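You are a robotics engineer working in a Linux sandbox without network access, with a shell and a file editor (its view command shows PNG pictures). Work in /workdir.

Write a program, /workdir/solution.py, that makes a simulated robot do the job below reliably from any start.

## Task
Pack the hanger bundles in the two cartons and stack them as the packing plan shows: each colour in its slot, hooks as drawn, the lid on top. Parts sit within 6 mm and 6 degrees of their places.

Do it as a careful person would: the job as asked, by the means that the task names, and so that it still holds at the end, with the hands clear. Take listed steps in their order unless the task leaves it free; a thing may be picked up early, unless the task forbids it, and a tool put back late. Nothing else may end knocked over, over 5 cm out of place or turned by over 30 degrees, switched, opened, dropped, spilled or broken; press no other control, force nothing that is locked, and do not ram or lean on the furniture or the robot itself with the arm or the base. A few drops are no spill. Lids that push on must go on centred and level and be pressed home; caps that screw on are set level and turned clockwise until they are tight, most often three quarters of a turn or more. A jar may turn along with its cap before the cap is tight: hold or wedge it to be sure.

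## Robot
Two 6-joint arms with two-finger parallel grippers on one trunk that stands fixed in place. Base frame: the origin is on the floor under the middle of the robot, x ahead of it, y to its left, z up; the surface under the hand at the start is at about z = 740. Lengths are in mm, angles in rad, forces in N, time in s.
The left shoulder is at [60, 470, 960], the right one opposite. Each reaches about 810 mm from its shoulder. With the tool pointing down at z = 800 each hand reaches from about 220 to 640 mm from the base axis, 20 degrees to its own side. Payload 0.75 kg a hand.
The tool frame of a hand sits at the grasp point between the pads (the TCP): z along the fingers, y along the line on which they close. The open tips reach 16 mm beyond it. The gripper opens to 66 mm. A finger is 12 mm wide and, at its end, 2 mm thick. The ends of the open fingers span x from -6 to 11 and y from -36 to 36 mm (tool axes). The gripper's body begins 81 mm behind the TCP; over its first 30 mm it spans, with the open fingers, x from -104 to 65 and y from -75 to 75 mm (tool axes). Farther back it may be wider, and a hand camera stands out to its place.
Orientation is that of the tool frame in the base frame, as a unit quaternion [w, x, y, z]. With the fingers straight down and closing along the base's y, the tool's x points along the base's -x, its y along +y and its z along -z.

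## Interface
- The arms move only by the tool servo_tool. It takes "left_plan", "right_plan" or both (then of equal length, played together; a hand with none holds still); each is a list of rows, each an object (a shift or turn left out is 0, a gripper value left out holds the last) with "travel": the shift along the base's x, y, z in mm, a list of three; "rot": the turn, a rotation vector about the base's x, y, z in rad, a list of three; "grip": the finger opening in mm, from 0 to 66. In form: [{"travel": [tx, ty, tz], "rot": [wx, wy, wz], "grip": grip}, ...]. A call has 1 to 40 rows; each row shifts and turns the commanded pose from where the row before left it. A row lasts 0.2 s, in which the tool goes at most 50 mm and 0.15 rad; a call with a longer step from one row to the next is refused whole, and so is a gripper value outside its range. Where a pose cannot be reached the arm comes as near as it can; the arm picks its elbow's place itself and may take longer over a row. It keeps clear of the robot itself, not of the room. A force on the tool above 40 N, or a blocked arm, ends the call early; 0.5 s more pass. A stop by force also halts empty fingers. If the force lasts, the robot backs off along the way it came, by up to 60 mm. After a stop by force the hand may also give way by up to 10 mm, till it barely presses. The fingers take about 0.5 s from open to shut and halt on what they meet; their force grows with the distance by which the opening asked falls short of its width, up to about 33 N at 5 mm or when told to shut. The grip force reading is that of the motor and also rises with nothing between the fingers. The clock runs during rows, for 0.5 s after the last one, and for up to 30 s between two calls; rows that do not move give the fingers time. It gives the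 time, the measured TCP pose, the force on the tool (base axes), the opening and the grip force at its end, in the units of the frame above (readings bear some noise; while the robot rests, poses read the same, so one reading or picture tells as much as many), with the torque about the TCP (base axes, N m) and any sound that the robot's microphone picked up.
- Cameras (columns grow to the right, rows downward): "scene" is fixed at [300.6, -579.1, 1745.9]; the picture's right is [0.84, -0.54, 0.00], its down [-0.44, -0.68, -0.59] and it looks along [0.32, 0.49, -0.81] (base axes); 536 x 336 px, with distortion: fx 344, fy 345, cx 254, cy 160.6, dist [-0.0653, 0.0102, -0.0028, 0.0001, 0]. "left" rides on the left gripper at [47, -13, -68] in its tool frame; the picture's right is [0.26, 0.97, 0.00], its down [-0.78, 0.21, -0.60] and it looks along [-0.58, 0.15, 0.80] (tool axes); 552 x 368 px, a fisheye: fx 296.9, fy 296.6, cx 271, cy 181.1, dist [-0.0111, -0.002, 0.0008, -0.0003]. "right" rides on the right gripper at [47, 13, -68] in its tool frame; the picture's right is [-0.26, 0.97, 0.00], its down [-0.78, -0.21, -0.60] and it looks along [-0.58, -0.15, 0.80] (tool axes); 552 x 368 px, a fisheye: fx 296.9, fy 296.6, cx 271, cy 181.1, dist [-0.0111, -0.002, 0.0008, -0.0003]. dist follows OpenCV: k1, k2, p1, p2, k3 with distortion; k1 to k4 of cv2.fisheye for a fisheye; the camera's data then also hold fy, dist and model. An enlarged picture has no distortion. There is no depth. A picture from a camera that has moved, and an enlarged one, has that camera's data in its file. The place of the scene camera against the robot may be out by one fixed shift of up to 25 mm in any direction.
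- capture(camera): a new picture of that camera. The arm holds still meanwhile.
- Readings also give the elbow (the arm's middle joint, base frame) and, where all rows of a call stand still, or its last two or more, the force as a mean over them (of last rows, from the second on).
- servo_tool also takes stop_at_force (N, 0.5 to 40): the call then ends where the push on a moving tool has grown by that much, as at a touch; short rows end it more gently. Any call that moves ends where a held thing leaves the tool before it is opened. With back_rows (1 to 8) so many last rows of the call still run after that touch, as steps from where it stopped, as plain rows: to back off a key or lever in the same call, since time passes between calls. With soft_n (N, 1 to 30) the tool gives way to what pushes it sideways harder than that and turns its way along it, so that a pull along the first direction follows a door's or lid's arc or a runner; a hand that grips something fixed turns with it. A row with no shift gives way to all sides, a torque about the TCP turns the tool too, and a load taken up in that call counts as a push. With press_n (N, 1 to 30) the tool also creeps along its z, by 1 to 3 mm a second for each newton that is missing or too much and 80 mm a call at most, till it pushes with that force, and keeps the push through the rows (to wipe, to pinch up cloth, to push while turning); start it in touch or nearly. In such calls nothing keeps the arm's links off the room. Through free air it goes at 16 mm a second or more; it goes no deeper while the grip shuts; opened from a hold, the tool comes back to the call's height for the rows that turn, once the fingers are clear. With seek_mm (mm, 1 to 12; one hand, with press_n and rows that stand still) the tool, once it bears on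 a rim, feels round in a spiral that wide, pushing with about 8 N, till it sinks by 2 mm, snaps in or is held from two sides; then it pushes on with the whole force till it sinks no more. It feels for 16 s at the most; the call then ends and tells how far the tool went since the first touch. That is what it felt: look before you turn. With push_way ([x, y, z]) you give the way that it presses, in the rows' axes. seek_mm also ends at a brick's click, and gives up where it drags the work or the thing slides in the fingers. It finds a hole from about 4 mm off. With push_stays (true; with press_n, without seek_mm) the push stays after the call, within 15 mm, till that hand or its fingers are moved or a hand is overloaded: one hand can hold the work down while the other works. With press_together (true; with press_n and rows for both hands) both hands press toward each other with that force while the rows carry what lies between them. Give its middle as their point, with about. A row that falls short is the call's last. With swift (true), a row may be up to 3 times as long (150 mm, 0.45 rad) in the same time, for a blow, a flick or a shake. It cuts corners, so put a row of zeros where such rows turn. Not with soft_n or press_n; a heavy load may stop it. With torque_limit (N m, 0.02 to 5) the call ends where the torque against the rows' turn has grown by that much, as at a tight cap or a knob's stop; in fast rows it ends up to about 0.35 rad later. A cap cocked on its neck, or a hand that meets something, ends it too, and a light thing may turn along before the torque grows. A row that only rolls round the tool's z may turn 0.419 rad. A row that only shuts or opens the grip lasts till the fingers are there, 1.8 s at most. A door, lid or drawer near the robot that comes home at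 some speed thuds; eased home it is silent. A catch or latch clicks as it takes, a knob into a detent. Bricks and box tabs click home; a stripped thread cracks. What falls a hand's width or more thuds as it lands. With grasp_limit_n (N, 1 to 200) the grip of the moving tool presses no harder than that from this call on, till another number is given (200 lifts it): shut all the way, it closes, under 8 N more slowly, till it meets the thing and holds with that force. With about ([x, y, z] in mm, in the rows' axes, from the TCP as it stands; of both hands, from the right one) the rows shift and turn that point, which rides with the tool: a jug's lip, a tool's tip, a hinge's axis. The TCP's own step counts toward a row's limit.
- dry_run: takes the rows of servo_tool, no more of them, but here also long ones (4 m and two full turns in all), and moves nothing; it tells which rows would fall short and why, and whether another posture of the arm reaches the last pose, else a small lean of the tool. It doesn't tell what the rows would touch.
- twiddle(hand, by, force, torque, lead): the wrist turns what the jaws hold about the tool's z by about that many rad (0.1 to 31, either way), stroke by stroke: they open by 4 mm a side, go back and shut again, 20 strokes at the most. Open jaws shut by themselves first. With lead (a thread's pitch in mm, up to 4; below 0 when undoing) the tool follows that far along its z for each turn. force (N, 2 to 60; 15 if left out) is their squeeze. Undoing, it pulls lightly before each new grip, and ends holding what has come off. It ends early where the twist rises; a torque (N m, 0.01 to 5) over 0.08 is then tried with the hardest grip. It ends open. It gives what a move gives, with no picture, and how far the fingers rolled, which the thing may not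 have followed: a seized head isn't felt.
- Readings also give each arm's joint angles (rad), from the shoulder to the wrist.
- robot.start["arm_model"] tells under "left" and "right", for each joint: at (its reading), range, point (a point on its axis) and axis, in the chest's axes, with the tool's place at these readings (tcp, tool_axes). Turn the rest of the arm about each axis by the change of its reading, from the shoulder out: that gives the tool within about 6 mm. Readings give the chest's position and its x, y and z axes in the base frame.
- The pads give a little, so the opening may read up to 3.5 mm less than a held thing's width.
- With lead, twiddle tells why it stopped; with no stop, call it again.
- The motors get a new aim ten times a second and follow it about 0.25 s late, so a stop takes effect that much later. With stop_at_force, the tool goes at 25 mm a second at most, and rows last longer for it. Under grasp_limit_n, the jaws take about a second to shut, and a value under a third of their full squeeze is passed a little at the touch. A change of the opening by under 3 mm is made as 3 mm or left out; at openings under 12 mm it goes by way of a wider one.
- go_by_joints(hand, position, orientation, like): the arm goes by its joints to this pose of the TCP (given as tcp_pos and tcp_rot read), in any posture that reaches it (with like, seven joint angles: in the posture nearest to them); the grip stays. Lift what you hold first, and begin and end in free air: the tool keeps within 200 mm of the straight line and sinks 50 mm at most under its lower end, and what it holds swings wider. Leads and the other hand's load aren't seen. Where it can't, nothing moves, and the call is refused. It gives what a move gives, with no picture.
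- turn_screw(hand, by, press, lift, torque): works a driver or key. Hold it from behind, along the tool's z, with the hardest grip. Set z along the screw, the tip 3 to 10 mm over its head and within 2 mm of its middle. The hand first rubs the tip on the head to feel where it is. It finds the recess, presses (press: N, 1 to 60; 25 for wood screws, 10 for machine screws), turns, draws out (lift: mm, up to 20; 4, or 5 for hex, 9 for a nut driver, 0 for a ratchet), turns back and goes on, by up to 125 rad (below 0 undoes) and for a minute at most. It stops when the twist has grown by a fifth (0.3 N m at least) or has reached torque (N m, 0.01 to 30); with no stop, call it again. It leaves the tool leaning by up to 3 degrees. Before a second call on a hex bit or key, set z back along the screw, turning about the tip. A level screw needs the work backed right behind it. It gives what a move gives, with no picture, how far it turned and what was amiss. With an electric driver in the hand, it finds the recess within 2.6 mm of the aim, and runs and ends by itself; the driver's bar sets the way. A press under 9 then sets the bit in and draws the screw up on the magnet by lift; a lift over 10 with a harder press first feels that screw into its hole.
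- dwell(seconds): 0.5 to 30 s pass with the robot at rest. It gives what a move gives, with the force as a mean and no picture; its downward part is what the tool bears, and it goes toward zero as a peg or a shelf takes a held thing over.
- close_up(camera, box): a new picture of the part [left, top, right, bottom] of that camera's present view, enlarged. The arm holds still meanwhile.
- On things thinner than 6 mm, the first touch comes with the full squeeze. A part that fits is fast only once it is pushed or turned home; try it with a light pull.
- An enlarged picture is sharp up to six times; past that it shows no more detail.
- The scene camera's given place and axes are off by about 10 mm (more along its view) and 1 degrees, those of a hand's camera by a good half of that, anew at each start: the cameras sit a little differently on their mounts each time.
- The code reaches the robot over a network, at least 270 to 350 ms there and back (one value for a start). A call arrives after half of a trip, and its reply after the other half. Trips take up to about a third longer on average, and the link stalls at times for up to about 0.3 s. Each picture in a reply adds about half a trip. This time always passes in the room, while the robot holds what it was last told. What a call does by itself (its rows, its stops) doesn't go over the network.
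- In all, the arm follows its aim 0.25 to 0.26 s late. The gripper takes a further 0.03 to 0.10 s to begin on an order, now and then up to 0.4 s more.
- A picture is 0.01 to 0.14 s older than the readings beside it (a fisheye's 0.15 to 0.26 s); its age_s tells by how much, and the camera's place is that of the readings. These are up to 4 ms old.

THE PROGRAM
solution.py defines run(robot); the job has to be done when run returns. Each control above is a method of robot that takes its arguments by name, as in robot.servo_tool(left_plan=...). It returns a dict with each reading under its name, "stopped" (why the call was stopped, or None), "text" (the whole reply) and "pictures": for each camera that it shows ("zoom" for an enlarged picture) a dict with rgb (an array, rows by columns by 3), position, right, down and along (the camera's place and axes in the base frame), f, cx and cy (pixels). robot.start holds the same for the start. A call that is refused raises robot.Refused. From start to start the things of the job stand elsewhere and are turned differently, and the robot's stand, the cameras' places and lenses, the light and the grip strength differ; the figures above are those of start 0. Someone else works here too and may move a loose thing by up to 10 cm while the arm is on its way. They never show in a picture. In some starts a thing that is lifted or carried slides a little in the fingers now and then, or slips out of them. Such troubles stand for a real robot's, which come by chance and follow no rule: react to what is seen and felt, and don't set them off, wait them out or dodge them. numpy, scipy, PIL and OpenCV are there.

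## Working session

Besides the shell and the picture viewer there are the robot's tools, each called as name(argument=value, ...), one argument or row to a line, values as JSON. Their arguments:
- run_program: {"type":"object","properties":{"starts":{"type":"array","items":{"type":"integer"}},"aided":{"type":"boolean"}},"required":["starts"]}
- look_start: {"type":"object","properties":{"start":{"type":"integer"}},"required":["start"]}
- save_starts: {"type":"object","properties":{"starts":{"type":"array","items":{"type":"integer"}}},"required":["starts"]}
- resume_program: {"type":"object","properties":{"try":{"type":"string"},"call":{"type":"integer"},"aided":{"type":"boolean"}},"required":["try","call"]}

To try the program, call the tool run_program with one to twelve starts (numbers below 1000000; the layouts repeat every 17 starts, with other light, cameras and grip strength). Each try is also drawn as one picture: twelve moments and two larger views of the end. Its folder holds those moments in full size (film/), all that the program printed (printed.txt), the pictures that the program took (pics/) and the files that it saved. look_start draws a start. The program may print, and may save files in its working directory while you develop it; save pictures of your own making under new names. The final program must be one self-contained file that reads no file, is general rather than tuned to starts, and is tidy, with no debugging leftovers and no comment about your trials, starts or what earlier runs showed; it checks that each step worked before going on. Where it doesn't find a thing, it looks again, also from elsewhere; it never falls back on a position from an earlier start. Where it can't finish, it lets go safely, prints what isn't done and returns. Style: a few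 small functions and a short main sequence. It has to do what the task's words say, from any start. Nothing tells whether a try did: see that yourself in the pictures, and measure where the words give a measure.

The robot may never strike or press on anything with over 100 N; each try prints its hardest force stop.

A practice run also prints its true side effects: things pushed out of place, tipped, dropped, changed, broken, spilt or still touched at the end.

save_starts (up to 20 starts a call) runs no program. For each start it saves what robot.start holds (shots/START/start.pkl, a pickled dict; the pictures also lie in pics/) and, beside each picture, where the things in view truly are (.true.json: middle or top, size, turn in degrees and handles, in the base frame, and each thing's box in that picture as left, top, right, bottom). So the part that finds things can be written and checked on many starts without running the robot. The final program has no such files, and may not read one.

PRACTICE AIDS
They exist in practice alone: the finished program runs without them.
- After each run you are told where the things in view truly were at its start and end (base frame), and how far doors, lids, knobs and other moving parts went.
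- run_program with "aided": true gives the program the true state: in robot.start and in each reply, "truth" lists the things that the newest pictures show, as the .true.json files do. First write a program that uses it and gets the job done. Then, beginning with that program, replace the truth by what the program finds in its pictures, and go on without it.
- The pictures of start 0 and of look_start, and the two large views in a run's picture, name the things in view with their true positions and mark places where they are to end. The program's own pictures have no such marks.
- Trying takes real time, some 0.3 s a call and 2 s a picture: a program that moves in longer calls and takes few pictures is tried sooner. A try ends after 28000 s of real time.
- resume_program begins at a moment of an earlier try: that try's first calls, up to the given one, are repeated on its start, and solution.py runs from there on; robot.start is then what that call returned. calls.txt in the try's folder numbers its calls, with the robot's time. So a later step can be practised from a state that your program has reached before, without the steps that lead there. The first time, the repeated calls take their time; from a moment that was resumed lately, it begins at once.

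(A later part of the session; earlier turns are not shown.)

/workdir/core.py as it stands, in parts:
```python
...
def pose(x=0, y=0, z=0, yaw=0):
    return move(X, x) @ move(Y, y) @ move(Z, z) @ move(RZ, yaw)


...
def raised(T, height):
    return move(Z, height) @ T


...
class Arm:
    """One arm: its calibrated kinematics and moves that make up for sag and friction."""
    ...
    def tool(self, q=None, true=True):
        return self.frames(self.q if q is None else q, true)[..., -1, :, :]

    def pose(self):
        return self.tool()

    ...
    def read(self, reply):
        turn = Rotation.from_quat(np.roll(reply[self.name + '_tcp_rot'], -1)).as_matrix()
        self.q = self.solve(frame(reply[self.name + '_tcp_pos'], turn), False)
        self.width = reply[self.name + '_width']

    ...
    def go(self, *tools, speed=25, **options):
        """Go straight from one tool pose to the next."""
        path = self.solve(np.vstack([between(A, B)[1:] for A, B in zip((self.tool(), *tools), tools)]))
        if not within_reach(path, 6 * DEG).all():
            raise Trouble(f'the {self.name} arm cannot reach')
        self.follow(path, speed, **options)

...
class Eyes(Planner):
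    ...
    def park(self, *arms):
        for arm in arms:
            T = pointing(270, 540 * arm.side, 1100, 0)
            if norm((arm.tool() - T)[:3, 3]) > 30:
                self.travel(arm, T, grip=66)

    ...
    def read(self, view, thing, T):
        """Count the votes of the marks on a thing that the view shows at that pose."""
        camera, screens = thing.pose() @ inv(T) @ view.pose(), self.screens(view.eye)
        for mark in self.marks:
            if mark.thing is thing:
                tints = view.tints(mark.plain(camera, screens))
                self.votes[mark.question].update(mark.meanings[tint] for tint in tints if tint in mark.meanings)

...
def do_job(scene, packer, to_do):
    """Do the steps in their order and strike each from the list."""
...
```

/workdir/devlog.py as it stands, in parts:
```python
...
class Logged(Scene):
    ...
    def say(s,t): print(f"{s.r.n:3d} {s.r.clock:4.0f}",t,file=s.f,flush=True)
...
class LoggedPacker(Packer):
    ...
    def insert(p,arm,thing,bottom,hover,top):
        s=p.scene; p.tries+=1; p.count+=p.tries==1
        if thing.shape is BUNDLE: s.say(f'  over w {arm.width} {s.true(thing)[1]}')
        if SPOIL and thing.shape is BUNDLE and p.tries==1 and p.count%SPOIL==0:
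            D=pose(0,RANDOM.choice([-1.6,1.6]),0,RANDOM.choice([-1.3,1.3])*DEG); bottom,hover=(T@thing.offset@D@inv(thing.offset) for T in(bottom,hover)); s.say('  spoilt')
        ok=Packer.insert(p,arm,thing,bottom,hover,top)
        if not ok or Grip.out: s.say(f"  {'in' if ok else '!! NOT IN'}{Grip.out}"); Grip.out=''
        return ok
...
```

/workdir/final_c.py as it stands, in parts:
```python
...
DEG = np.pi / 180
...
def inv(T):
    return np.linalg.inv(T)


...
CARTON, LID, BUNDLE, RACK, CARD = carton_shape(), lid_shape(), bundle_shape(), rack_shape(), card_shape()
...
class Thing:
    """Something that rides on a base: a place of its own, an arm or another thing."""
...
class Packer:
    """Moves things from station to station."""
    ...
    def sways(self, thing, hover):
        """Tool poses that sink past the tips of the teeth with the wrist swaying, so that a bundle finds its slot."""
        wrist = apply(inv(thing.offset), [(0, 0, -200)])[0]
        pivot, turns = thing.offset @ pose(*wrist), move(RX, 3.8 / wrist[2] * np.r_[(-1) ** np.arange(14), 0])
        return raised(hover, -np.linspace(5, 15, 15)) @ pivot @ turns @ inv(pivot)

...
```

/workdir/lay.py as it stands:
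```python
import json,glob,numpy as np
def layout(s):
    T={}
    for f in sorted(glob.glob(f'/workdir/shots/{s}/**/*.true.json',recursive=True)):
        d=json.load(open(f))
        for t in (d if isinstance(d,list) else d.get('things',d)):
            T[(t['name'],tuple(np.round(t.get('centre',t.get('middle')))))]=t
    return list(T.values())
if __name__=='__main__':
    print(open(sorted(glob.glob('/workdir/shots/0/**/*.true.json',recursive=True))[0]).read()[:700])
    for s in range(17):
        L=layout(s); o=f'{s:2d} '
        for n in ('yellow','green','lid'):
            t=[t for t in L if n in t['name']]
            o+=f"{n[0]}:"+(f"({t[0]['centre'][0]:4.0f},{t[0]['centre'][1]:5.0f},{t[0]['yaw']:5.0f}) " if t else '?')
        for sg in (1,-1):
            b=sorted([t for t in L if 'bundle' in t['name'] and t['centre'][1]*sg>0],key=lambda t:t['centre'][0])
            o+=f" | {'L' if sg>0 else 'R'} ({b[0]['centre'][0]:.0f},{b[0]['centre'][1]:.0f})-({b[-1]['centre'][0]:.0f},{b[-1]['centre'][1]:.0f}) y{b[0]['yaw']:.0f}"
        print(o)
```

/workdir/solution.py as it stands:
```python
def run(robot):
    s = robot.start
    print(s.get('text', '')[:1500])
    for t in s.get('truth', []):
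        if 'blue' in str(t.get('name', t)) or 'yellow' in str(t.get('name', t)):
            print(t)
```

```bash
cd /workdir; cat devlog.py; cat src/10_geometry.py; cat build.py
```

```text
import time,traceback,os
from rec import Recorder
from lay import layout
np.set_printoptions(precision=1,suppress=True,linewidth=190)
def tpose(t): return pose(t['centre'][0],t['centre'][1],t['centre'][2]-t['size'][2]/2,t['yaw']*DEG)
def xyz(T): return np.r_[T[:3,3],Rotation.from_matrix(T[:3,:3]).as_euler('ZYX',degrees=True)]
def tw(v): return np.r_[v[:3],v[3:]/DEG]
def sh(v): return '['+' '.join(f'{x:.1f}' for x in v)+']'
MID={BUNDLE:63.5,CARTON:76,LID:25}
_Fit=Fit
class Fit(_Fit):
    last=None
    def __init__(s,*a,**k): _Fit.__init__(s,*a,**k); Fit.last=s
class Logged(Scene):
    tag='survey'; focus=None; ready=False
    def __init__(s,robot):
        s.r=Recorder(robot); s.f=open('log.txt','w'); s.o=''; s.t0=time.process_time(); Scene.__init__(s,s.r)
        L=layout(int(os.getcwd().split('start')[-1])%17); s.L=L; s.true_racks=[]
        for sg in(1,-1):
            b=sorted([t for t in L if 'bundle' in t['name'] and t['centre'][1]*sg>0],key=lambda t:t['centre'][0])
            c=np.array([t['centre'] for t in b]); idx=[0,1,2,3,4,5,6] if len(b)==7 else [0,2,3,4,5,6] if norm(c[1]-c[0])>40 else [0,1,2,3,4,6]
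            s.true_racks.append(np.polyfit(np.array(idx)-3,c[:,:2],1)[1])
    def say(s,t): print(f"{s.r.n:3d} {s.r.clock:4.0f}",t,file=s.f,flush=True)
    def gauge(s):
        a=np.array(sorted([r.pose()[:2,3] for r in s.racks],key=lambda p:-p[1])); b=np.array(s.true_racks)
        ang=lambda p:np.arctan2(*(p[0]-p[1])[::-1]); return pose(*b.mean(0),0,ang(b)-ang(a))@pose(*-a.mean(0))
    def true(s,thing,L=None):
        if 'truth' not in s.r.last and not L: return None,''
        T=s.gauge()@thing.pose(); c=apply(T,[(0,0,MID[thing.shape])])[0]
        key=thing.colour or {'lower':'yellow','upper':'green'}.get(thing.name.split()[0],'lid')
        L=[t for t in L or s.r.last['truth'] if key in t['name']]
        if not L: return None,'unlisted'
        t=min(L,key=lambda t:norm(np.array(t['centre'])-c)); e=T[:3,:3].T@(np.array(t['centre'])-c); dy=wrap(t['yaw']*DEG-yaw_of(T))/DEG
        if thing.shape is LID: dy=(dy+90)%180-90
        if key=='white' and norm(e)>45: return None,'unlisted?'
        z=apply(T,thing.shape.feet)[:,2]; s.err=e,dy
        return t,f"err {sh(e)} yaw {dy:.1f} tilt {t['tilt']}/{np.degrees(np.arccos(min(1,T[2,2]))):.1f} low {t['foot_top_z'][0]:.0f}/{z.min():.0f}"
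    def sight(s,view,thing,*a):
        ok=Scene.sight(s,view,thing,*a); f=Fit.last
        if (f.count>=25 and (not s.ready or thing in (s.focus or ()))) or a or (not ok and thing.misses and len(f.edges)>80): s.o+=f" {'+' if ok else '-'}{thing.name[:3]} {f.share:.2f}/{f.count}"+'!'*(thing.misses*(not a))
        if a: s.say(f'    try {thing.name} {xyz(thing.pose())[:4]} {s.o}'); s.o=''
        return ok
    def study(s,view):
        s.o+=f' |{view.eye.name[0]}'; Scene.study(s,view); a=view.eye; hand=a in s.arms
        if s.focus: s.o+=' v'+sh([s.survey.vagueness(t.base,t.shape.feet) for t in s.focus])
        elif not s.ready or s.missing: s.say(f'   {s.o}'); s.o=''
        s.r.note('view',s.tag,a.name,view.pose(),hand and a.tool(),hand and a.mount(),hand and a.width,getattr(s,'subject',None),[(t.name,t.pose()) for t in s.things],s.gauge() if s.ready else None); return view
    def lose(s,t):
        s.say(f'!!! lose {t.name}'); Scene.lose(s,t)
    def measure(s,arm,precision,*things):
        s.focus=things; s.o=''; old=[t.pose() for t in things]
        try: Scene.measure(s,arm,precision,*things)
        finally:
            s.say(f'  {s.tag}{s.o}'); s.o=''; s.focus=None
            for t,T in zip(things,old): s.say(f'      {t.name[:5]} moved {sh(tw(log(inv(T)@t.pose())))} {s.true(t)[1]}')
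    def take_stock(s):
        plan=Scene.take_stock(s); s.ready=True; worst=0; bad=0
        for t in s.things:
            if t.shape in MID:
                u,o=s.true(t,s.L)
                if u and not(t.colour=='white' and norm(s.err[0])>20):
                    worst=max(worst,norm(s.err[0]))
                    if norm(s.err[0])>3 or abs(s.err[1])>2: s.say(f'BAD {t.name} {o}'); bad+=1
        ok=plan==[['blue','blue','pink','white','white','gold','gold'],['white','blue','gold','gold','pink','pink','white']]
        s.say(f"SURVEY views {list(s.views_taken.values())} worst {worst:.1f} bad {bad} plan {ok} hooks {dict(s.votes['hooks'])} cpu {time.process_time()-s.t0:.0f}"); return plan
    def first_move(s,thing,goals,stops):
        found=Scene.first_move(s,thing,goals,stops)
        if not found: return s.say(f'!! no way for {thing.name}')
        arm,g,sts=found; st=sts[1]; w=st.poses(); s.subject=s.things.index(thing)
        s.say(f"{thing.name}: {arm.name} tilt {np.degrees(np.arccos(-g[2,2])):.0f} roll {np.arcsin(g[2,1])/DEG:.0f} at {g[:2,3].round()} from {xyz(thing.pose())[:2].round()} -> {'GOAL' if st in goals else 'stop'} {xyz(w[0])[:4].round()} aside {st.aside:.0f}")
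        return arm,g,sts

_Grip=Grip
class Grip(_Grip):
    out=''
    def kept(g,view):
        ok=_Grip.kept(g,view); Grip.out+=f" {'' if ok else '!'}"+'/'.join(f'{100*m[6:9].max():.0f}'+(f'p{PITCHES[m.argmax()]}'*int(i and abs(PITCHES[m.argmax()])>1)) for i,m in enumerate(g.matches(view)))+(f'(w{view.eye.width})' if abs(view.eye.width-g.width)>.25 else ''); return ok
SPOIL=0
class LoggedPacker(Packer):
    count=0
    def locate(p,arm,thing,precision): p.scene.tag={1.3:'before',1.5:'near',2.5:'held'}[precision]; Packer.locate(p,arm,thing,precision)
    def put(p,arm,thing,station): p.scene.tag='over'; p.tries=0; Packer.put(p,arm,thing,station)
    def steady(p,arm,thing):
        s=p.scene; was=p.located; ok=Packer.steady(p,arm,thing)
        if thing.shape is BUNDLE:
            s.r.note('grip',thing.colour,arm.name,arm.mount(),thing.offset,arm.width,s.true(thing)[1])
            if was and not ok: s.say(f'  !! SLID{Grip.out} {s.true(thing)[1]}'); Grip.out=''
        return ok
    def insert(p,arm,thing,bottom,hover,top):
        s=p.scene; p.tries+=1; p.count+=p.tries==1
        if thing.shape is BUNDLE: s.say(f'  over w {arm.width} {s.true(thing)[1]}')
        if SPOIL and thing.shape is BUNDLE and p.tries==1 and p.count%SPOIL==0:
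            D=pose(0,RANDOM.choice([-1.6,1.6]),0,RANDOM.choice([-1.3,1.3])*DEG); bottom,hover=(T@thing.offset@D@inv(thing.offset) for T in(bottom,hover)); s.say('  spoilt')
        ok=Packer.insert(p,arm,thing,bottom,hover,top)
        if not ok or Grip.out: s.say(f"  {'in' if ok else '!! NOT IN'}{Grip.out}"); Grip.out=''
        return ok
    def lower(p,arm,thing,hover,rest,stage,*a):
        s=p.scene; e0=apply(inv(hover@thing.offset)@thing.pose(),thing.shape.feet)-thing.shape.feet
        try: ok=Packer.lower(p,arm,thing,hover,rest,stage,*a)
        except Trouble as t: s.say(f'  !! {t}'); raise
        e=log(inv(rest@thing.offset)@thing.pose())
        if stage<30 or not ok or abs(e[2])>5: s.say(f"  {'down' if ok else '!! STANDS'}{19 if stage<30 else 50} from {sh(abs(e0).max(0))} to {sh(tw(e))} w {arm.width} f {s.r.last[arm.name+'_force']} {s.true(thing)[1]}")
        return ok
    def shoved(p,arm,thing,station):
        p.scene.tag='bottom'; r=Packer.shoved(p,arm,thing,station); p.scene.tag='over'
        if r: p.scene.say('  !! SHOVED')
        return r
    def release(p,arm,thing,station):
        Packer.release(p,arm,thing,station)
        if p.holds(arm,thing): p.scene.say(f'  !! HANGS w {arm.width} {p.scene.true(thing)[1]}')
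    def wiggle(p,arm,thing,hover,*a):
        s=p.scene; T=Packer.wiggle(p,arm,thing,hover,*a); s.say(f"  wiggled{a} to {sh(tw(log(inv(T@thing.offset)@thing.pose())))} f {s.r.last[arm.name+'_force']} {s.true(thing)[1]}"); return T
    def leave(p,arm,thing,station):
        s=p.scene; s.tag='after'; n=s.r.n; Packer.leave(p,arm,thing,station)
        if thing.shape is BUNDLE: s.say(f'  after {s.r.n-n} calls {s.true(thing)[1]}')
    def put_aside(p,arm,thing): p.scene.say(f'!!! ASIDE {sys.exc_info()[1]} {p.scene.true(thing)[1]}'); Packer.put_aside(p,arm,thing)
    def let_go(p): p.scene.say(f'!!! RECOVER {sys.exc_info()[1]} widths {[a.width for a in p.scene.arms]}'); Packer.let_go(p)
"""Pack the hanger bundles into two cartons, stack the cartons and put the lid on."""
from collections import Counter, defaultdict
from contextlib import suppress
from itertools import islice

import cv2
import numpy as np
from scipy.sparse.csgraph import dijkstra
from scipy.spatial.transform import Rotation

# ------------------------------------------------------------------ geometry

X, Y, Z, RX, RY, RZ = range(6)
DEG = np.pi / 180
RANDOM = np.random.default_rng(0)


class Trouble(Exception):
    """A step that could not be done."""


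def move(axis, value):
    """Shift along or turn about one axis, as 4x4 matrices."""
    value = np.asarray(value, float)
    T = np.zeros(value.shape + (4, 4)) + np.eye(4)
    if axis < RX:
        T[..., axis, 3] = value
    else:
        i, j = (axis + 1) % 3, (axis + 2) % 3
        T[..., i, i] = T[..., j, j] = np.cos(value)
        T[..., j, i], T[..., i, j] = np.sin(value), -np.sin(value)
    return T


def pose(x=0, y=0, z=0, yaw=0):
    return move(X, x) @ move(Y, y) @ move(Z, z) @ move(RZ, yaw)


def frame(position, axes):
    T = np.eye(4)
    T[:3, :3], T[:3, 3] = Rotation.from_matrix(axes).as_matrix(), position
    return T


def inv(T):
    return np.linalg.inv(T)


def exp(twist):
    """Pose of a shift and a rotation vector."""
    twist = np.asarray(twist, float)
    T = np.zeros(twist.shape[:-1] + (4, 4)) + np.eye(4)
    T[..., :3, :3] = Rotation.from_rotvec(twist[..., 3:]).as_matrix()
    T[..., :3, 3] = twist[..., :3]
    return T


def log(T):
    return np.concatenate([T[..., :3, 3], Rotation.from_matrix(T[..., :3, :3]).as_rotvec()], -1)


def adjoint(T):
    """Carries twists from a frame into its parent."""
    A = np.zeros(T.shape[:-2] + (6, 6))
    A[..., :3, :3] = A[..., 3:, 3:] = T[..., :3, :3]
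    A[..., :3, 3:] = np.cross(T[..., :3, 3:], T[..., :3, :3], axis=-2)
    return A


def carried(T, cov):
    """The covariance of a twist, carried from a frame into its parent."""
    return adjoint(T) @ cov @ np.swapaxes(adjoint(T), -1, -2)


def apply(T, points):
    return np.asarray(points) @ np.swapaxes(T[..., :3, :3], -1, -2) + T[..., None, :3, 3]


def norm(v):
    return np.linalg.norm(v, axis=-1)


def wrap(angle):
    return (angle + np.pi) % (2 * np.pi) - np.pi


def yaw_of(T):
    return np.arctan2(T[..., 1, 0], T[..., 0, 0])


def spread(x, y, z, rx, ry, rz):
    """Covariance of a twist from standard deviations in mm and degrees."""
    return np.diag(np.array([x, y, z, rx * DEG, ry * DEG, rz * DEG]) ** 2)


def between(A, B, step=12):
    """Poses on the straight way from A to B."""
    shift, turn = B[:3, 3] - A[:3, 3], log(inv(A) @ B)[3:]
    share = np.linspace(0, 1, 2 + int(max(norm(shift), 250 * norm(turn)) / step))[:, None]
    T = A @ exp(np.c_[0 * share * shift, share * turn])
    T[:, :3, 3] += share * shift
    return T


def raised(T, height):
    return move(Z, height) @ T


def grid(xs, ys, zs):
    return np.stack(np.meshgrid(xs, ys, zs), -1).reshape(-1, 3)


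def box(x, y, z):
    """The matrix that maps the cube from -1 to 1 on the box with these ranges."""
    T = np.diag([*abs(np.diff([x, y, z])[:, 0]) / 2, 1])
    T[:3, 3] = np.mean([x, y, z], 1)
    return T


def half_sizes(boxes):
    return np.linalg.norm(boxes[..., :3, :3], axis=-2)


def grown(boxes, margin):
    return boxes * np.insert(1 + margin / half_sizes(boxes), 3, 1, -1)[..., None, :]


def surface(boxes, step):
    """A grid of points on the faces of boxes."""
    points = []
    for T in boxes:
        grid = np.stack(np.meshgrid(*[np.linspace(-1, 1, 2 + int(2 * h / step)) for h in half_sizes(T)]), -1)
        points.append(apply(T, grid[abs(grid).max(-1) == 1]))
    return np.vstack(points)


def gaps(points, boxes):
    """How far points lie outside the nearest of the boxes."""
    flat = np.vstack([points.reshape(-1, 3).T, np.ones(points.size // 3)]).astype(np.float32)
    halves = half_sizes(boxes)[..., None].astype(np.float32)
    least = np.full(flat.shape[1], np.inf, np.float32)
    for rows, half in zip(inv(boxes)[:, :3].astype(np.float32) * halves, halves):
        least = np.minimum(least, (abs(rows @ flat) - half).max(0))
    return least.reshape(points.shape[:-1])
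import sys,glob
parts=sorted(glob.glob('/workdir/src/[0-9]*.py'))
s=''.join(open(p).read() for p in parts)
open('/workdir/core.py','w').write(s)
for t in sys.argv[1:]: s+='\n\n'+open(t).read()
open('/workdir/solution.py','w').write(s)
```

```bash
cd /workdir; cat rec.py; cat > e10.py <<'E'
import sys; sys.path.insert(0,'/workdir')
exec(open('/workdir/devlog.py').read())
class Enough(Exception): pass
class P2(LoggedPacker):
    n=0
    def bring(p,thing,goals):
        p.n+=1
        if p.n>3: raise Enough()
        LoggedPacker.bring(p,thing,goals)
def run(robot):
    s=Logged(robot); p=P2(s)
    try: do_job(s,p,[0]*4); s.park(*s.arms); s.say('DONE'); print('done')
    except Exception as e: s.say(f'TROUBLE {traceback.format_exc()}'); print('TROUBLE',e)
E
python3 build.py e10.py
```

```text
"""dev only: record / replay the robot"""
import pickle,copy,glob,numpy as np,cv2,time
def strip(r):
    r=dict(r); r['pictures']={k:{a:b for a,b in v.items() if a!='rgb'} for k,v in r.get('pictures',{}).items()}; r.pop('text',None); return r
class Recorder:
    def __init__(s,robot):
        s.r=robot; s.start=robot.start; s.Refused=robot.Refused; s.f=open('rec.pkl','wb'); s.n=0; s.last=robot.start; s.clock=0; s.put('start',{},robot.start)
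    def put(s,name,kw,r):
        x=strip(r)
        if r.get('stopped') or 'sound' in r.get('text','').lower() or 'heard' in r.get('text','').lower(): x['text']=r.get('text')
        pickle.dump((s.n,name,kw,x),s.f); s.f.flush()
    def note(s,*a): pickle.dump((s.n,'note',a,None),s.f); s.f.flush()
    def __getattr__(s,name):
        def call(**kw):
            s.n+=1
            r=getattr(s.r,name)(**kw); s.put(name,kw,r); s.last=r; s.clock=r.get('clock',s.clock); return r
        return call
def load(d):
    f=open(d+'/rec.pkl','rb'); out=[]
    while True:
        try: out.append(pickle.load(f))
        except EOFError: return out
def fill(d,n,r):
    r=dict(r); r['pictures']={k:dict(v,rgb=cv2.imread(f'{d}/pics/{n:03d}_{k}.png')[...,::-1].copy()) for k,v in r['pictures'].items()}; return r
def load(d,pictures=True):
    f=open(d+'/rec.pkl','rb'); out=[]
    while True:
        try: out.append(pickle.load(f))
        except Exception: break
    files=[p for p in sorted(glob.glob(d+'/pics/*.png'),key=lambda p:int(p.split('/')[-1].split('_')[0])) if '/000_' not in p]
    for n,name,kw,r in out:
        for k,v in (r or {}).get('pictures',{}).items():
            v['file']=f'{d}/pics/000_{k}.png' if name=='start' else files.pop(0)
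            assert v['file'].endswith(k+'.png'),(v['file'],k)
    return out
def pic(v): return dict(v,rgb=cv2.imread(v['file'])[...,::-1].copy())
```

run_program(
  starts=[142],
)

```text
start 142: the program ran to its end; ended at 342 s after 160 calls; force stops 0; side effects: none; picture: runs/035_start142/film.png
truly, at the start (base frame, mm): yellow banded carton middle [537.0, 116.0, 816.0], turned -14.0 degrees; green banded carton middle [755.0, -236.0, 816.0], turned -59.0 degrees; carton lid middle [705.0, 433.0, 765.0], turned -91.0 degrees; gold hanger bundle middle [409.0, -195.0, 808.0], turned -96.0 degrees; gold hanger bundle middle [427.0, 415.0, 808.0], turned -97.0 degrees; white hanger bundle middle [495.0, -205.0, 808.0], turned -96.0 degrees; white hanger bundle middle [514.0, 404.0, 808.0], turned 83.0 degrees; pink hanger bundle middle [370.0, 422.0, 808.0], turned -97.0 degrees; blue hanger bundle middle [351.0, -189.0, 808.0], turned -96.0 degrees; blue hanger bundle middle [466.0, -202.0, 808.0], turned -96.0 degrees; white hanger bundle middle [456.0, 411.0, 808.0], turned -97.0 degrees; pink hanger bundle middle [524.0, -208.0, 808.0], turned -96.0 degrees; pink hanger bundle middle [543.0, 400.0, 808.0], turned -97.0 degrees; gold hanger bundle middle [399.0, 418.0, 808.0], turned 83.0 degrees; gold hanger bundle middle [438.0, -198.0, 808.0], turned 84.0 degrees; blue hanger bundle middle [485.0, 408.0, 808.0], turned -97.0 degrees
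truly, at the end (base frame, mm): yellow banded carton middle [398.0, 100.0, 816.0], turned -92.0 degrees; green banded carton middle [755.0, -236.0, 816.0], turned -59.0 degrees; carton lid middle [705.0, 433.0, 765.0], turned -91.0 degrees; gold hanger bundle middle [409.0, -195.0, 808.0], turned -96.0 degrees; gold hanger bundle middle [427.0, 415.0, 808.0], turned -97.0 degrees; white hanger bundle middle [495.0, -205.0, 808.0], turned -96.0 degrees; white hanger bundle middle [514.0, 404.0, 808.0], turned 83.0 degrees; pink hanger bundle middle [370.0, 422.0, 808.0], turned -97.0 degrees; blue hanger bundle middle [446.0, 95.0, 817.0], turned -92.0 degrees; blue hanger bundle middle [471.0, 97.0, 817.0], turned -93.0 degrees; white hanger bundle middle [456.0, 411.0, 808.0], turned -97.0 degrees; pink hanger bundle middle [524.0, -208.0, 808.0], turned -96.0 degrees; pink hanger bundle middle [543.0, 400.0, 808.0], turned -97.0 degrees; gold hanger bundle middle [399.0, 418.0, 808.0], turned 83.0 degrees; gold hanger bundle middle [438.0, -198.0, 808.0], turned 84.0 degrees; blue hanger bundle middle [485.0, 408.0, 808.0], turned -97.0 degrees
TROUBLE
```

```bash
cd /workdir; cp final_c.py solution.py; ls runs/033_start142 runs/033_start142/film runs/034_start142/film; tail -3 runs/033_start142/calls.txt; cat runs/035_start142/log.txt | tail -40
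```

```text
runs/033_start142:
calls.txt
film
film.png
printed.txt
solution.py

runs/033_start142/film:
00_0s.png
01_23s.png
02_49s.png
03_73s.png
04_101s.png
05_129s.png
06_161s.png
07_189s.png
08_230s.png
09_271s.png
10_318s.png
11_355s.png

runs/034_start142/film:
00_0s.png
01_23s.png
02_49s.png
03_73s.png
04_101s.png
05_129s.png
06_148s.png
07_180s.png
08_211s.png
09_256s.png
10_301s.png
11_352s.png
166 351.9 s servo_tool
167 352.1 s capture
168 354.5 s servo_tool
 83  204   over |l v[11.7] |s +low 0.95/207 v[1.5]
 83  204       lower moved [-2.2 -3.1 -2.1 -0.2 0.6 0.0] 
 90  214   down19 from [0.3 0.5 0.9] to [0.8 0.9 2.0 0.2 0.1 0.1] w 4.5 f [0.1, -1.1, 2.2] 
 94  217   after |l -low 0.57/28 v[5.3] |s +low 0.99/323 v[1.1]
 94  217       lower moved [0.7 -0.5 0.2 -0.1 -0.0 -0.0] 
 94  217 blue bundle: right tilt 46 roll 0 at [ 8. -0.] from [ 464. -200.] -> GOAL [466.  99. 791. -92.] aside -49
107  238   over |r +low 0.95/72 v[1.3] |s +low 0.93/181 v[0.6]
107  238       lower moved [0.5 0.3 -0.4 0.1 -0.0 0.0] 
107  238   over w 13.7 
118  264   down19 from [0.2 0.9 1.5] to [-0.4 -1.0 1.1 0.3 0.0 0.0] w 13.7 f [-2.6, -3.0, 0.2] 
119  264   in 76/85 50/93 82/89 83/82p-2
120  264   bottom |r +low 0.73/38 v[1.7]
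120  264       lower moved [0.0 -0.5 0.1 -0.0 0.0 -0.1] 
127  277   after 4 calls 
127  277 blue bundle: right tilt 41 roll 0 at [ 7. -0.] from [ 348. -187.] -> GOAL [442. 100. 791. -93.] aside -49
137  296   !! SLID 81/86p2 !50/73p4(w12.9) 
143  307   over |r +low 0.99/95 v[12.9 1.1] |l +low 0.98/258 +blu 0.57/114 v[2.3 0.7] |l +low 0.93/254 +blu 0.64/130 v[1.2 0.6]
143  307       blue  moved [-1.3 -0.7 3.7 -0.4 1.3 0.3] 
143  307       lower moved [0.1 0.5 -0.0 -0.0 -0.1 0.3] 
143  307   over w 12.9 
150  327   down19 from [0.1 0.4 0.2] to [2.3 1.5 -6.0 -0.5 -0.3 -0.4] w 12.9 f [3.5, 4.5, 0.8] 
151  327   in 93/96 67/82
153  327   bottom |r v[2.1] |s +low 0.82/133 v[1.1]
153  327       lower moved [-0.6 -0.1 0.0 0.0 0.1 0.0] 
160  341   after 4 calls 
160  341 TROUBLE Traceback (most recent call last):
  File "solution.py", line 1737, in run
    try: do_job(s,p,[0]*4); s.park(*s.arms); s.say('DONE'); print('done')
         ~~~~~~^^^^^^^^^^^
  File "solution.py", line 1702, in do_job
    packer.pack(lower, tiers[0])
    ~~~~~~~~~~~^^^^^^^^^^^^^^^^^
  File "solution.py", line 1677, in pack
    self.bring(bundles[slot], [in_carton(carton, slot, entry) for entry in slots[i:]])
    ~~~~~~~~~~^^^^^^^^^^^^^^^^^^^^^^^^^^^^^^^^^^^^^^^^^^^^^^^^^^^^^^^^^^^^^^^^^^^^^^^^
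  File "solution.py", line 1733, in bring
    if p.n>3: raise Enough()
              ^^^^^^^^^^^^^^
<run_path>.Enough
```

View /workdir/runs/033_start142/film.png

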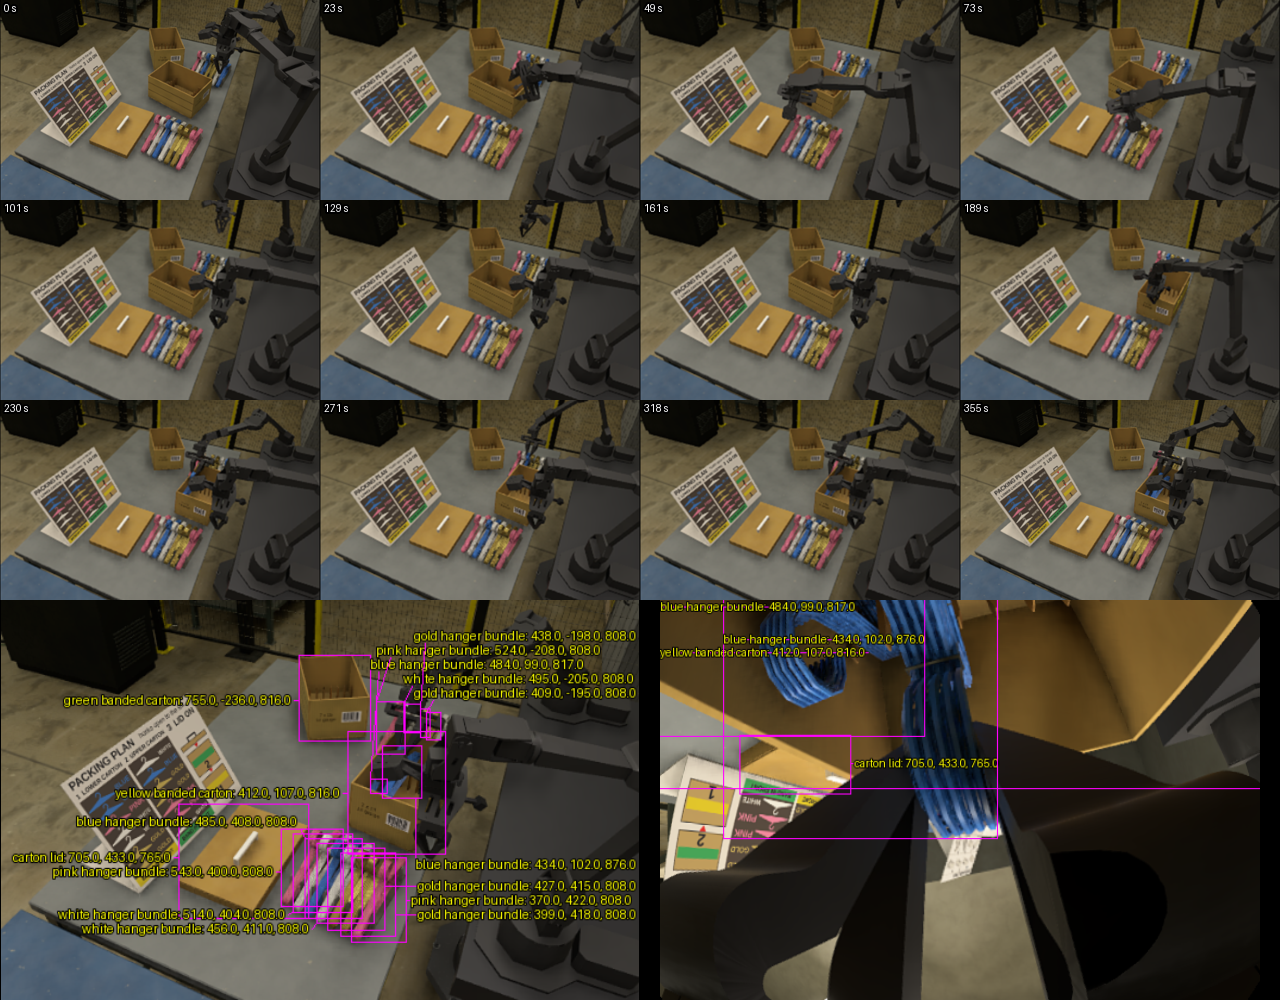

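```bash
cd /workdir; cat > e11.py <<'E'
def run(robot):
    class Tee:
        start=robot.start
        def servo_tool(s,**k):
            print([np.round(r.get('travel',0),1).tolist() for r in k['right_plan']]); r=robot.servo_tool(**k)
            print(r['clock'],r['right_tcp_pos'],r['right_force'],r['right_joint angles'],r['stopped'],[(t['centre'],t['tilt']) for t in r['truth'] if 'blue' in t['name']]); return r
    a=Arm(Tee(),'right'); a.other=a
    print(robot.start['right_tcp_pos'],robot.start['right_tcp_rot'],robot.start['right_force'],robot.start['right_joint angles'],a.q)
    T=a.tool()
    a.go(raised(T,0),pose(-48.3,6.8,95)@T)
E
python3 build.py e11.py
```

```text
(no output)
```

resume_program(
  try="032_start142",
  call=167,
  aided=true,
)

```text
start 142: the program ran to its end; ended at 355 s after 1 calls; force stops 0; side effects: order bundle is still touched; picture: runs/036_start142/film.png
truly, at the start (base frame, mm): yellow banded carton middle [537.0, 116.0, 816.0], turned -14.0 degrees; green banded carton middle [755.0, -236.0, 816.0], turned -59.0 degrees; carton lid middle [705.0, 433.0, 765.0], turned -91.0 degrees; gold hanger bundle middle [409.0, -195.0, 808.0], turned -96.0 degrees; gold hanger bundle middle [427.0, 415.0, 808.0], turned -97.0 degrees; white hanger bundle middle [495.0, -205.0, 808.0], turned -96.0 degrees; white hanger bundle middle [514.0, 404.0, 808.0], turned 83.0 degrees; pink hanger bundle middle [370.0, 422.0, 808.0], turned -97.0 degrees; blue hanger bundle middle [351.0, -189.0, 808.0], turned -96.0 degrees; blue hanger bundle middle [466.0, -202.0, 808.0], turned -96.0 degrees; white hanger bundle middle [456.0, 411.0, 808.0], turned -97.0 degrees; pink hanger bundle middle [524.0, -208.0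, 808.0], turned -96.0 degrees; pink hanger bundle middle [543.0, 400.0, 808.0], turned -97.0 degrees; gold hanger bundle middle [399.0, 418.0, 808.0], turned 83.0 degrees; gold hanger bundle middle [438.0, -198.0, 808.0], turned 84.0 degrees; blue hanger bundle middle [485.0, 408.0, 808.0], turned -97.0 degrees
truly, at the end (base frame, mm): yellow banded carton middle [412.0, 107.0, 816.0], turned -98.0 degrees; green banded carton middle [755.0, -236.0, 816.0], turned -59.0 degrees; carton lid middle [705.0, 433.0, 765.0], turned -91.0 degrees; gold hanger bundle middle [409.0, -195.0, 808.0], turned -96.0 degrees; gold hanger bundle middle [427.0, 415.0, 808.0], turned -97.0 degrees; white hanger bundle middle [495.0, -205.0, 808.0], turned -96.0 degrees; white hanger bundle middle [514.0, 404.0, 808.0], turned 83.0 degrees; pink hanger bundle middle [370.0, 422.0, 808.0], turned -97.0 degrees; blue hanger bundle middle [415.0, 106.0, 957.0], turned -98.0 degrees; blue hanger bundle middle [484.0, 100.0, 817.0], turned -98.0 degrees; white hanger bundle middle [456.0, 411.0, 808.0], turned -97.0 degrees; pink hanger bundle middle [524.0, -208.0, 808.0], turned -96.0 degrees; pink hanger bundle middle [543.0, 400.0, 808.0], turned -97.0 degrees; gold hanger bundle middle [399.0, 418.0, 808.0], turned 83.0 degrees; gold hanger bundle middle [438.0, -198.0, 808.0], turned 84.0 degrees; blue hanger bundle middle [485.0, 408.0, 808.0], turned -97.0 degrees
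[456.0, 96.9, 934.1] [0.319, -0.606, 0.685, 0.247] [-11.5, -11.4, -2.3] [0.853, 0.845, 0.0, 0.88, 0.579, 0.749, -0.89] [ 0.85296093  0.84402263  0.88092426  0.58133872  0.74791225 -0.89068888]
[[0.0, 0.0, 0.0], [-3.8, -0.4, 15.6], [-7.2, 0.3, 13.3], [-7.2, 0.3, 12.7], [-7.2, 0.3, 12.8], [-5.4, 1.7, 17.9], [-7.2, 0.3, 12.8], [-7.1, 0.2, 12.5], [-5.8, 0.2, 10.3], [-2.6, 0.0, 4.7]]
355.1 [410.0, 102.9, 1014.0] [2.0, 2.5, -6.6] [0.925, 0.698, 0.0, 0.876, 0.443, 0.86, -0.689] None [([415.0, 106.0, 957.0], 1), ([484.0, 100.0, 817.0], 0), ([485.0, 408.0, 808.0], 0)]
```

```bash
cd /workdir; cat > e11.py <<'E'
def run(robot):
    class Tee:
        start=robot.start
        def servo_tool(s,**k):
            print([np.round(r.get('travel',0),1).tolist() for r in k['right_plan']]); r=robot.servo_tool(**k)
            print(r['clock'],r['right_tcp_pos'],r['right_force'],r['right_joint angles'],r['stopped'],[(t['centre'],t['tilt']) for t in r['truth'] if 'blue' in t['name']]); return r
    a=Arm(Tee(),'right'); a.other=a
    T=a.tool()
    B=pose(460,102,815,-98*DEG); th=Thing('b',BUNDLE,a,inv(T)@B)
    via=Packer.sways(None,th,T)
    a.go(*via,raised(T,-24),speed=6.5)
E
python3 build.py e11.py; grep -n "def insert" -A14 runs/032_start142/solution.py; cmp runs/032_start142/solution.py final_c.py
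```

```text
1554:    def insert(self, arm, thing, bottom, hover, top):
1555-        """Whether a thing goes down to its place without standing on something or moving in the fingers."""
1556-        with suppress(Trouble):
1557-            arm.settle(top, (1.5, 3, 5), thing.offset, thing.shape.feet)
1558-            if self.lower(arm, thing, top, hover, 50, 25):
1559-                arm.settle(hover, (1.5 if thing.shape is BUNDLE else .9, .9, 2.5), thing.offset, thing.shape.feet)
1560-                if self.steady(arm, thing):
1561-                    via = self.sways(thing, hover) if thing.shape is BUNDLE else ()
1562-                    return self.lower(arm, thing, hover, bottom, 25, 6.5, via) and self.steady(arm, thing)
1563-        return False
1564-
1565-    def sways(self, thing, hover):
1566-        """Tool poses that sink past the tips of the teeth with the wrist swaying, so that a bundle finds its slot."""
1567-        wrist = apply(inv(thing.offset), [(0, 0, -200)])[0]
1568-        pivot, turns = thing.offset @ pose(*wrist), move(RX, 3.8 / wrist[2] * np.r_[(-1) ** np.arange(14), 0])
```

resume_program(
  try="032_start142",
  call=167,
  aided=true,
)

```text
start 142: the program ran to its end; ended at 364 s after 2 calls; force stops 0; side effects: order bundle is still touched; picture: runs/037_start142/film.png
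truly, at the start (base frame, mm): yellow banded carton middle [537.0, 116.0, 816.0], turned -14.0 degrees; green banded carton middle [755.0, -236.0, 816.0], turned -59.0 degrees; carton lid middle [705.0, 433.0, 765.0], turned -91.0 degrees; gold hanger bundle middle [409.0, -195.0, 808.0], turned -96.0 degrees; gold hanger bundle middle [427.0, 415.0, 808.0], turned -97.0 degrees; white hanger bundle middle [495.0, -205.0, 808.0], turned -96.0 degrees; white hanger bundle middle [514.0, 404.0, 808.0], turned 83.0 degrees; pink hanger bundle middle [370.0, 422.0, 808.0], turned -97.0 degrees; blue hanger bundle middle [351.0, -189.0, 808.0], turned -96.0 degrees; blue hanger bundle middle [466.0, -202.0, 808.0], turned -96.0 degrees; white hanger bundle middle [456.0, 411.0, 808.0], turned -97.0 degrees; pink hanger bundle middle [524.0, -208.0, 808.0], turned -96.0 degrees; pink hanger bundle middle [543.0, 400.0, 808.0], turned -97.0 degrees; gold hanger bundle middle [399.0, 418.0, 808.0], turned 83.0 degrees; gold hanger bundle middle [438.0, -198.0, 808.0], turned 84.0 degrees; blue hanger bundle middle [485.0, 408.0, 808.0], turned -97.0 degrees
truly, at the end (base frame, mm): yellow banded carton middle [412.0, 107.0, 816.0], turned -98.0 degrees; green banded carton middle [755.0, -236.0, 816.0], turned -59.0 degrees; carton lid middle [705.0, 433.0, 765.0], turned -91.0 degrees; gold hanger bundle middle [409.0, -195.0, 808.0], turned -96.0 degrees; gold hanger bundle middle [427.0, 415.0, 808.0], turned -97.0 degrees; white hanger bundle middle [514.0, 404.0, 808.0], turned 83.0 degrees; pink hanger bundle middle [370.0, 422.0, 808.0], turned -97.0 degrees; blue hanger bundle middle [465.0, 103.0, 871.0], turned -98.0 degrees; blue hanger bundle middle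 [484.0, 100.0, 817.0], turned -98.0 degrees; white hanger bundle middle [456.0, 411.0, 808.0], turned -97.0 degrees; pink hanger bundle middle [524.0, -208.0, 808.0], turned -96.0 degrees; pink hanger bundle middle [543.0, 400.0, 808.0], turned -97.0 degrees; gold hanger bundle middle [399.0, 418.0, 808.0], turned 83.0 degrees; gold hanger bundle middle [438.0, -198.0, 808.0], turned 84.0 degrees; blue hanger bundle middle [485.0, 408.0, 808.0], turned -97.0 degrees; white hanger bundle middle [380.0, -192.0, 808.0], turned -96.0 degrees
[[0.6, -0.9, -9.3], [1.3, -0.4, -15.5], [0.0, 0.0, 0.0], [-3.4, 0.2, -2.1], [-1.9, 0.3, -0.5], [-0.2, 0.0, -0.0], [3.2, -0.1, 0.2], [1.9, -0.3, -0.2], [0.4, -0.1, -0.0], [-3.0, 0.1, -0.8], [-1.9, 0.3, -0.4], [-0.6, 0.1, -0.1], [2.8, -0.1, 0.3], [1.9, -0.3, -0.2], [0.8, -0.1, -0.1], [-2.6, 0.1, -0.7], [-1.9, 0.3, -0.5], [-1.0, 0.2, -0.2], [2.4, -0.0, 0.3], [1.9, -0.3, -0.2], [1.2, -0.2, -0.1], [-2.2, 0.0, -0.6], [-1.9, 0.3, -0.5], [-1.4, 0.2, -0.3], [2.0, 0.0, 0.3], [1.9, -0.3, -0.2], [1.6, -0.2, -0.2], [-1.8, -0.0, -0.5], [-1.9, 0.3, -0.5], [-1.7, 0.3, -0.4], [1.3, -0.1, 0.1], [2.4, -0.1, 0.0], [1.9, -0.3, -0.2], [-0.2, 0.0, -0.0], [-3.3, 0.2, -0.9], [-2.0, 0.3, -0.4], [-0.1, 0.0, -0.0], [3.3, -0.2, 0.2], [2.0, -0.3, -0.2], [0.2, -0.0, -0.0]]
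361.1 [461.1, 99.8, 924.5] [-0.9, -1.7, 10.4] [0.85, 0.866, 0.0, 0.88, 0.604, 0.712, -0.918] None [([465.0, 103.0, 871.0], 0), ([484.0, 100.0, 817.0], 0), ([485.0, 408.0, 808.0], 0)]
[[-3.2, 0.2, -0.8], [-2.0, 0.3, -0.4], [-0.4, 0.1, -0.1], [3.1, -0.1, -0.1], [0.5, -0.1, -0.1], [-0.3, 0.4, -3.2], [0.0, 0.0, -3.9], [0.0, -0.0, -1.6]]
363.5 [461.7, 100.4, 923.5] [-0.1, -0.9, 14.3] [0.848, 0.867, 0.0, 0.885, 0.625, 0.703, -0.934] None [([465.0, 103.0, 871.0], 0), ([484.0, 100.0, 817.0], 0), ([485.0, 408.0, 808.0], 0)]
```

```bash
cd /workdir; cat > e11.py <<'E'
def run(robot):
    class Tee:
        start=robot.start
        def servo_tool(s,**k):
            print([np.round(r.get('travel',0),1).tolist() for r in k['right_plan']]); r=robot.servo_tool(**k)
            print(r['clock'],r['right_tcp_pos'],r['right_force'],r['right_joint angles'],r['stopped'],[(t['centre'],t['tilt']) for t in r['truth'] if 'blue' in t['name']]); return r
    a=Arm(Tee(),'right'); a.other=a
    sag=a.sag(a.q); fr=np.array([.14, .3, .42, .12, .21, .18]) * DEG+.58*abs(sag[1])*np.eye(6)[1]; print(sag/DEG,fr/DEG)
    a.aim=a.aim+fr*np.array([-1,1,1,1,-1,-1])
    T=a.tool()
    a.go(raised(T,0),pose(-48.3,6.8,95)@T)
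E
python3 build.py e11.py
```

```text
(no output)
```

resume_program(
  try="032_start142",
  call=167,
  aided=true,
)

```text
start 142: the program crashed; ended at 355 s after 1 calls; force stops 1, the hardest at 40 N; side effects: order bundle is still touched; picture: runs/038_start142/film.png
truly, at the start (base frame, mm): yellow banded carton middle [537.0, 116.0, 816.0], turned -14.0 degrees; green banded carton middle [755.0, -236.0, 816.0], turned -59.0 degrees; carton lid middle [705.0, 433.0, 765.0], turned -91.0 degrees; gold hanger bundle middle [409.0, -195.0, 808.0], turned -96.0 degrees; gold hanger bundle middle [427.0, 415.0, 808.0], turned -97.0 degrees; white hanger bundle middle [495.0, -205.0, 808.0], turned -96.0 degrees; white hanger bundle middle [514.0, 404.0, 808.0], turned 83.0 degrees; pink hanger bundle middle [370.0, 422.0, 808.0], turned -97.0 degrees; blue hanger bundle middle [351.0, -189.0, 808.0], turned -96.0 degrees; blue hanger bundle middle [466.0, -202.0, 808.0], turned -96.0 degrees; white hanger bundle middle [456.0, 411.0, 808.0], turned -97.0 degrees; pink hanger bundle middle [524.0, -208.0, 808.0], turned -96.0 degrees; pink hanger bundle middle [543.0, 400.0, 808.0], turned -97.0 degrees; gold hanger bundle middle [399.0, 418.0, 808.0], turned 83.0 degrees; gold hanger bundle middle [438.0, -198.0, 808.0], turned 84.0 degrees; blue hanger bundle middle [485.0, 408.0, 808.0], turned -97.0 degrees
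truly, at the end (base frame, mm): yellow banded carton middle [412.0, 107.0, 816.0], turned -98.0 degrees; green banded carton middle [755.0, -236.0, 816.0], turned -59.0 degrees; carton lid middle [705.0, 433.0, 765.0], turned -91.0 degrees; gold hanger bundle middle [409.0, -195.0, 808.0], turned -96.0 degrees; gold hanger bundle middle [427.0, 415.0, 808.0], turned -97.0 degrees; white hanger bundle middle [495.0, -205.0, 808.0], turned -96.0 degrees; white hanger bundle middle [514.0, 404.0, 808.0], turned 83.0 degrees; pink hanger bundle middle [370.0, 422.0, 808.0], turned -97.0 degrees; blue hanger bundle middle [438.0, 104.0, 877.0], turned -98.0 degrees; blue hanger bundle middle [484.0, 100.0, 817.0], turned -98.0 degrees; white hanger bundle middle [456.0, 411.0, 808.0], turned -97.0 degrees; pink hanger bundle middle [524.0, -208.0, 808.0], turned -96.0 degrees; pink hanger bundle middle [543.0, 400.0, 808.0], turned -97.0 degrees; gold hanger bundle middle [399.0, 418.0, 808.0], turned 83.0 degrees; gold hanger bundle middle [438.0, -198.0, 808.0], turned 84.0 degrees; blue hanger bundle middle [485.0, 408.0, 808.0], turned -97.0 degrees
[ 0.          2.09765089  0.42434067 -0.17210198  0.18258183 -0.00241525] [0.14       1.51663752 0.42       0.12       0.21       0.18      ]
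[[0.0, 0.0, 0.0], [-4.5, 1.4, 18.3], [-7.3, 0.1, 31.5], [-7.2, 0.3, 12.7], [-7.2, 0.3, 12.8], [-5.4, 1.7, 17.9], [-7.2, 0.3, 12.8], [-7.1, 0.2, 12.5], [-5.8, 0.2, 10.3], [-2.6, 0.0, 4.7]]
354.5 [434.5, 102.8, 933.0] [-1.9, -1.7, -0.7] [0.89, 0.841, 0.0, 0.86, 0.499, 0.81, -0.782] stopped in row 7 (right hand): the force on the tool passed its limit at 40 N (the readings are from after the stop); the commanded pose is now the measured one [([437.0, 104.0, 877.0], 4), ([484.0, 100.0, 817.0], 0), ([485.0, 408.0, 808.0], 0)]
Traceback (most recent call last):
  File "solution.py", line 1736, in run
    a.go(raised(T,0),pose(-48.3,6.8,95)@T)
    ~~~~^^^^^^^^^^^^^^^^^^^^^^^^^^^^^^^^^^
  File "solution.py", line 292, in go
    self.follow(path, speed, **options)
    ~~~~~~~~~~~^^^^^^^^^^^^^^^^^^^^^^^^
  File "solution.py", line 267, in follow
    raise Trouble(f'the {self.name} arm was stopped: {stopped}')
<run_path>.Trouble: the right arm was stopped: stopped in row 7 (right hand): the force on the tool passed its limit at 40 N (the readings are from after the stop); the commanded pose is now the measured one
```

```bash
cd /workdir; cat > e11.py <<'E'
def run(robot):
    class Tee:
        start=robot.start
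        def servo_tool(s,**k):
            rows=k['right_plan']
            for part in (rows[:3],rows[3:4],rows[4:5],rows[5:7],rows[7:]):
                r=robot.servo_tool(right_plan=part)
                print(r['clock'],r['right_tcp_pos'],r['right_force'],r['right_torque'],r['right_joint angles'],r['stopped'],[(t['centre'],t['tilt']) for t in r['truth'] if ('blue' in t['name'] or 'yellow' in t['name']) and t['centre'][1]<300])
            return r
    a=Arm(Tee(),'right'); a.other=a
    sag=a.sag(a.q); fr=np.array([.14, .3, .42, .12, .21, .18]) * DEG+.58*abs(sag[1])*np.eye(6)[1]
    a.aim=a.aim+fr*np.array([-1,1,1,1,-1,-1])
    T=a.tool()
    with suppress(Trouble): a.go(raised(T,0),pose(-48.3,6.8,95)@T)
E
python3 build.py e11.py
```

```text
(no output)
```

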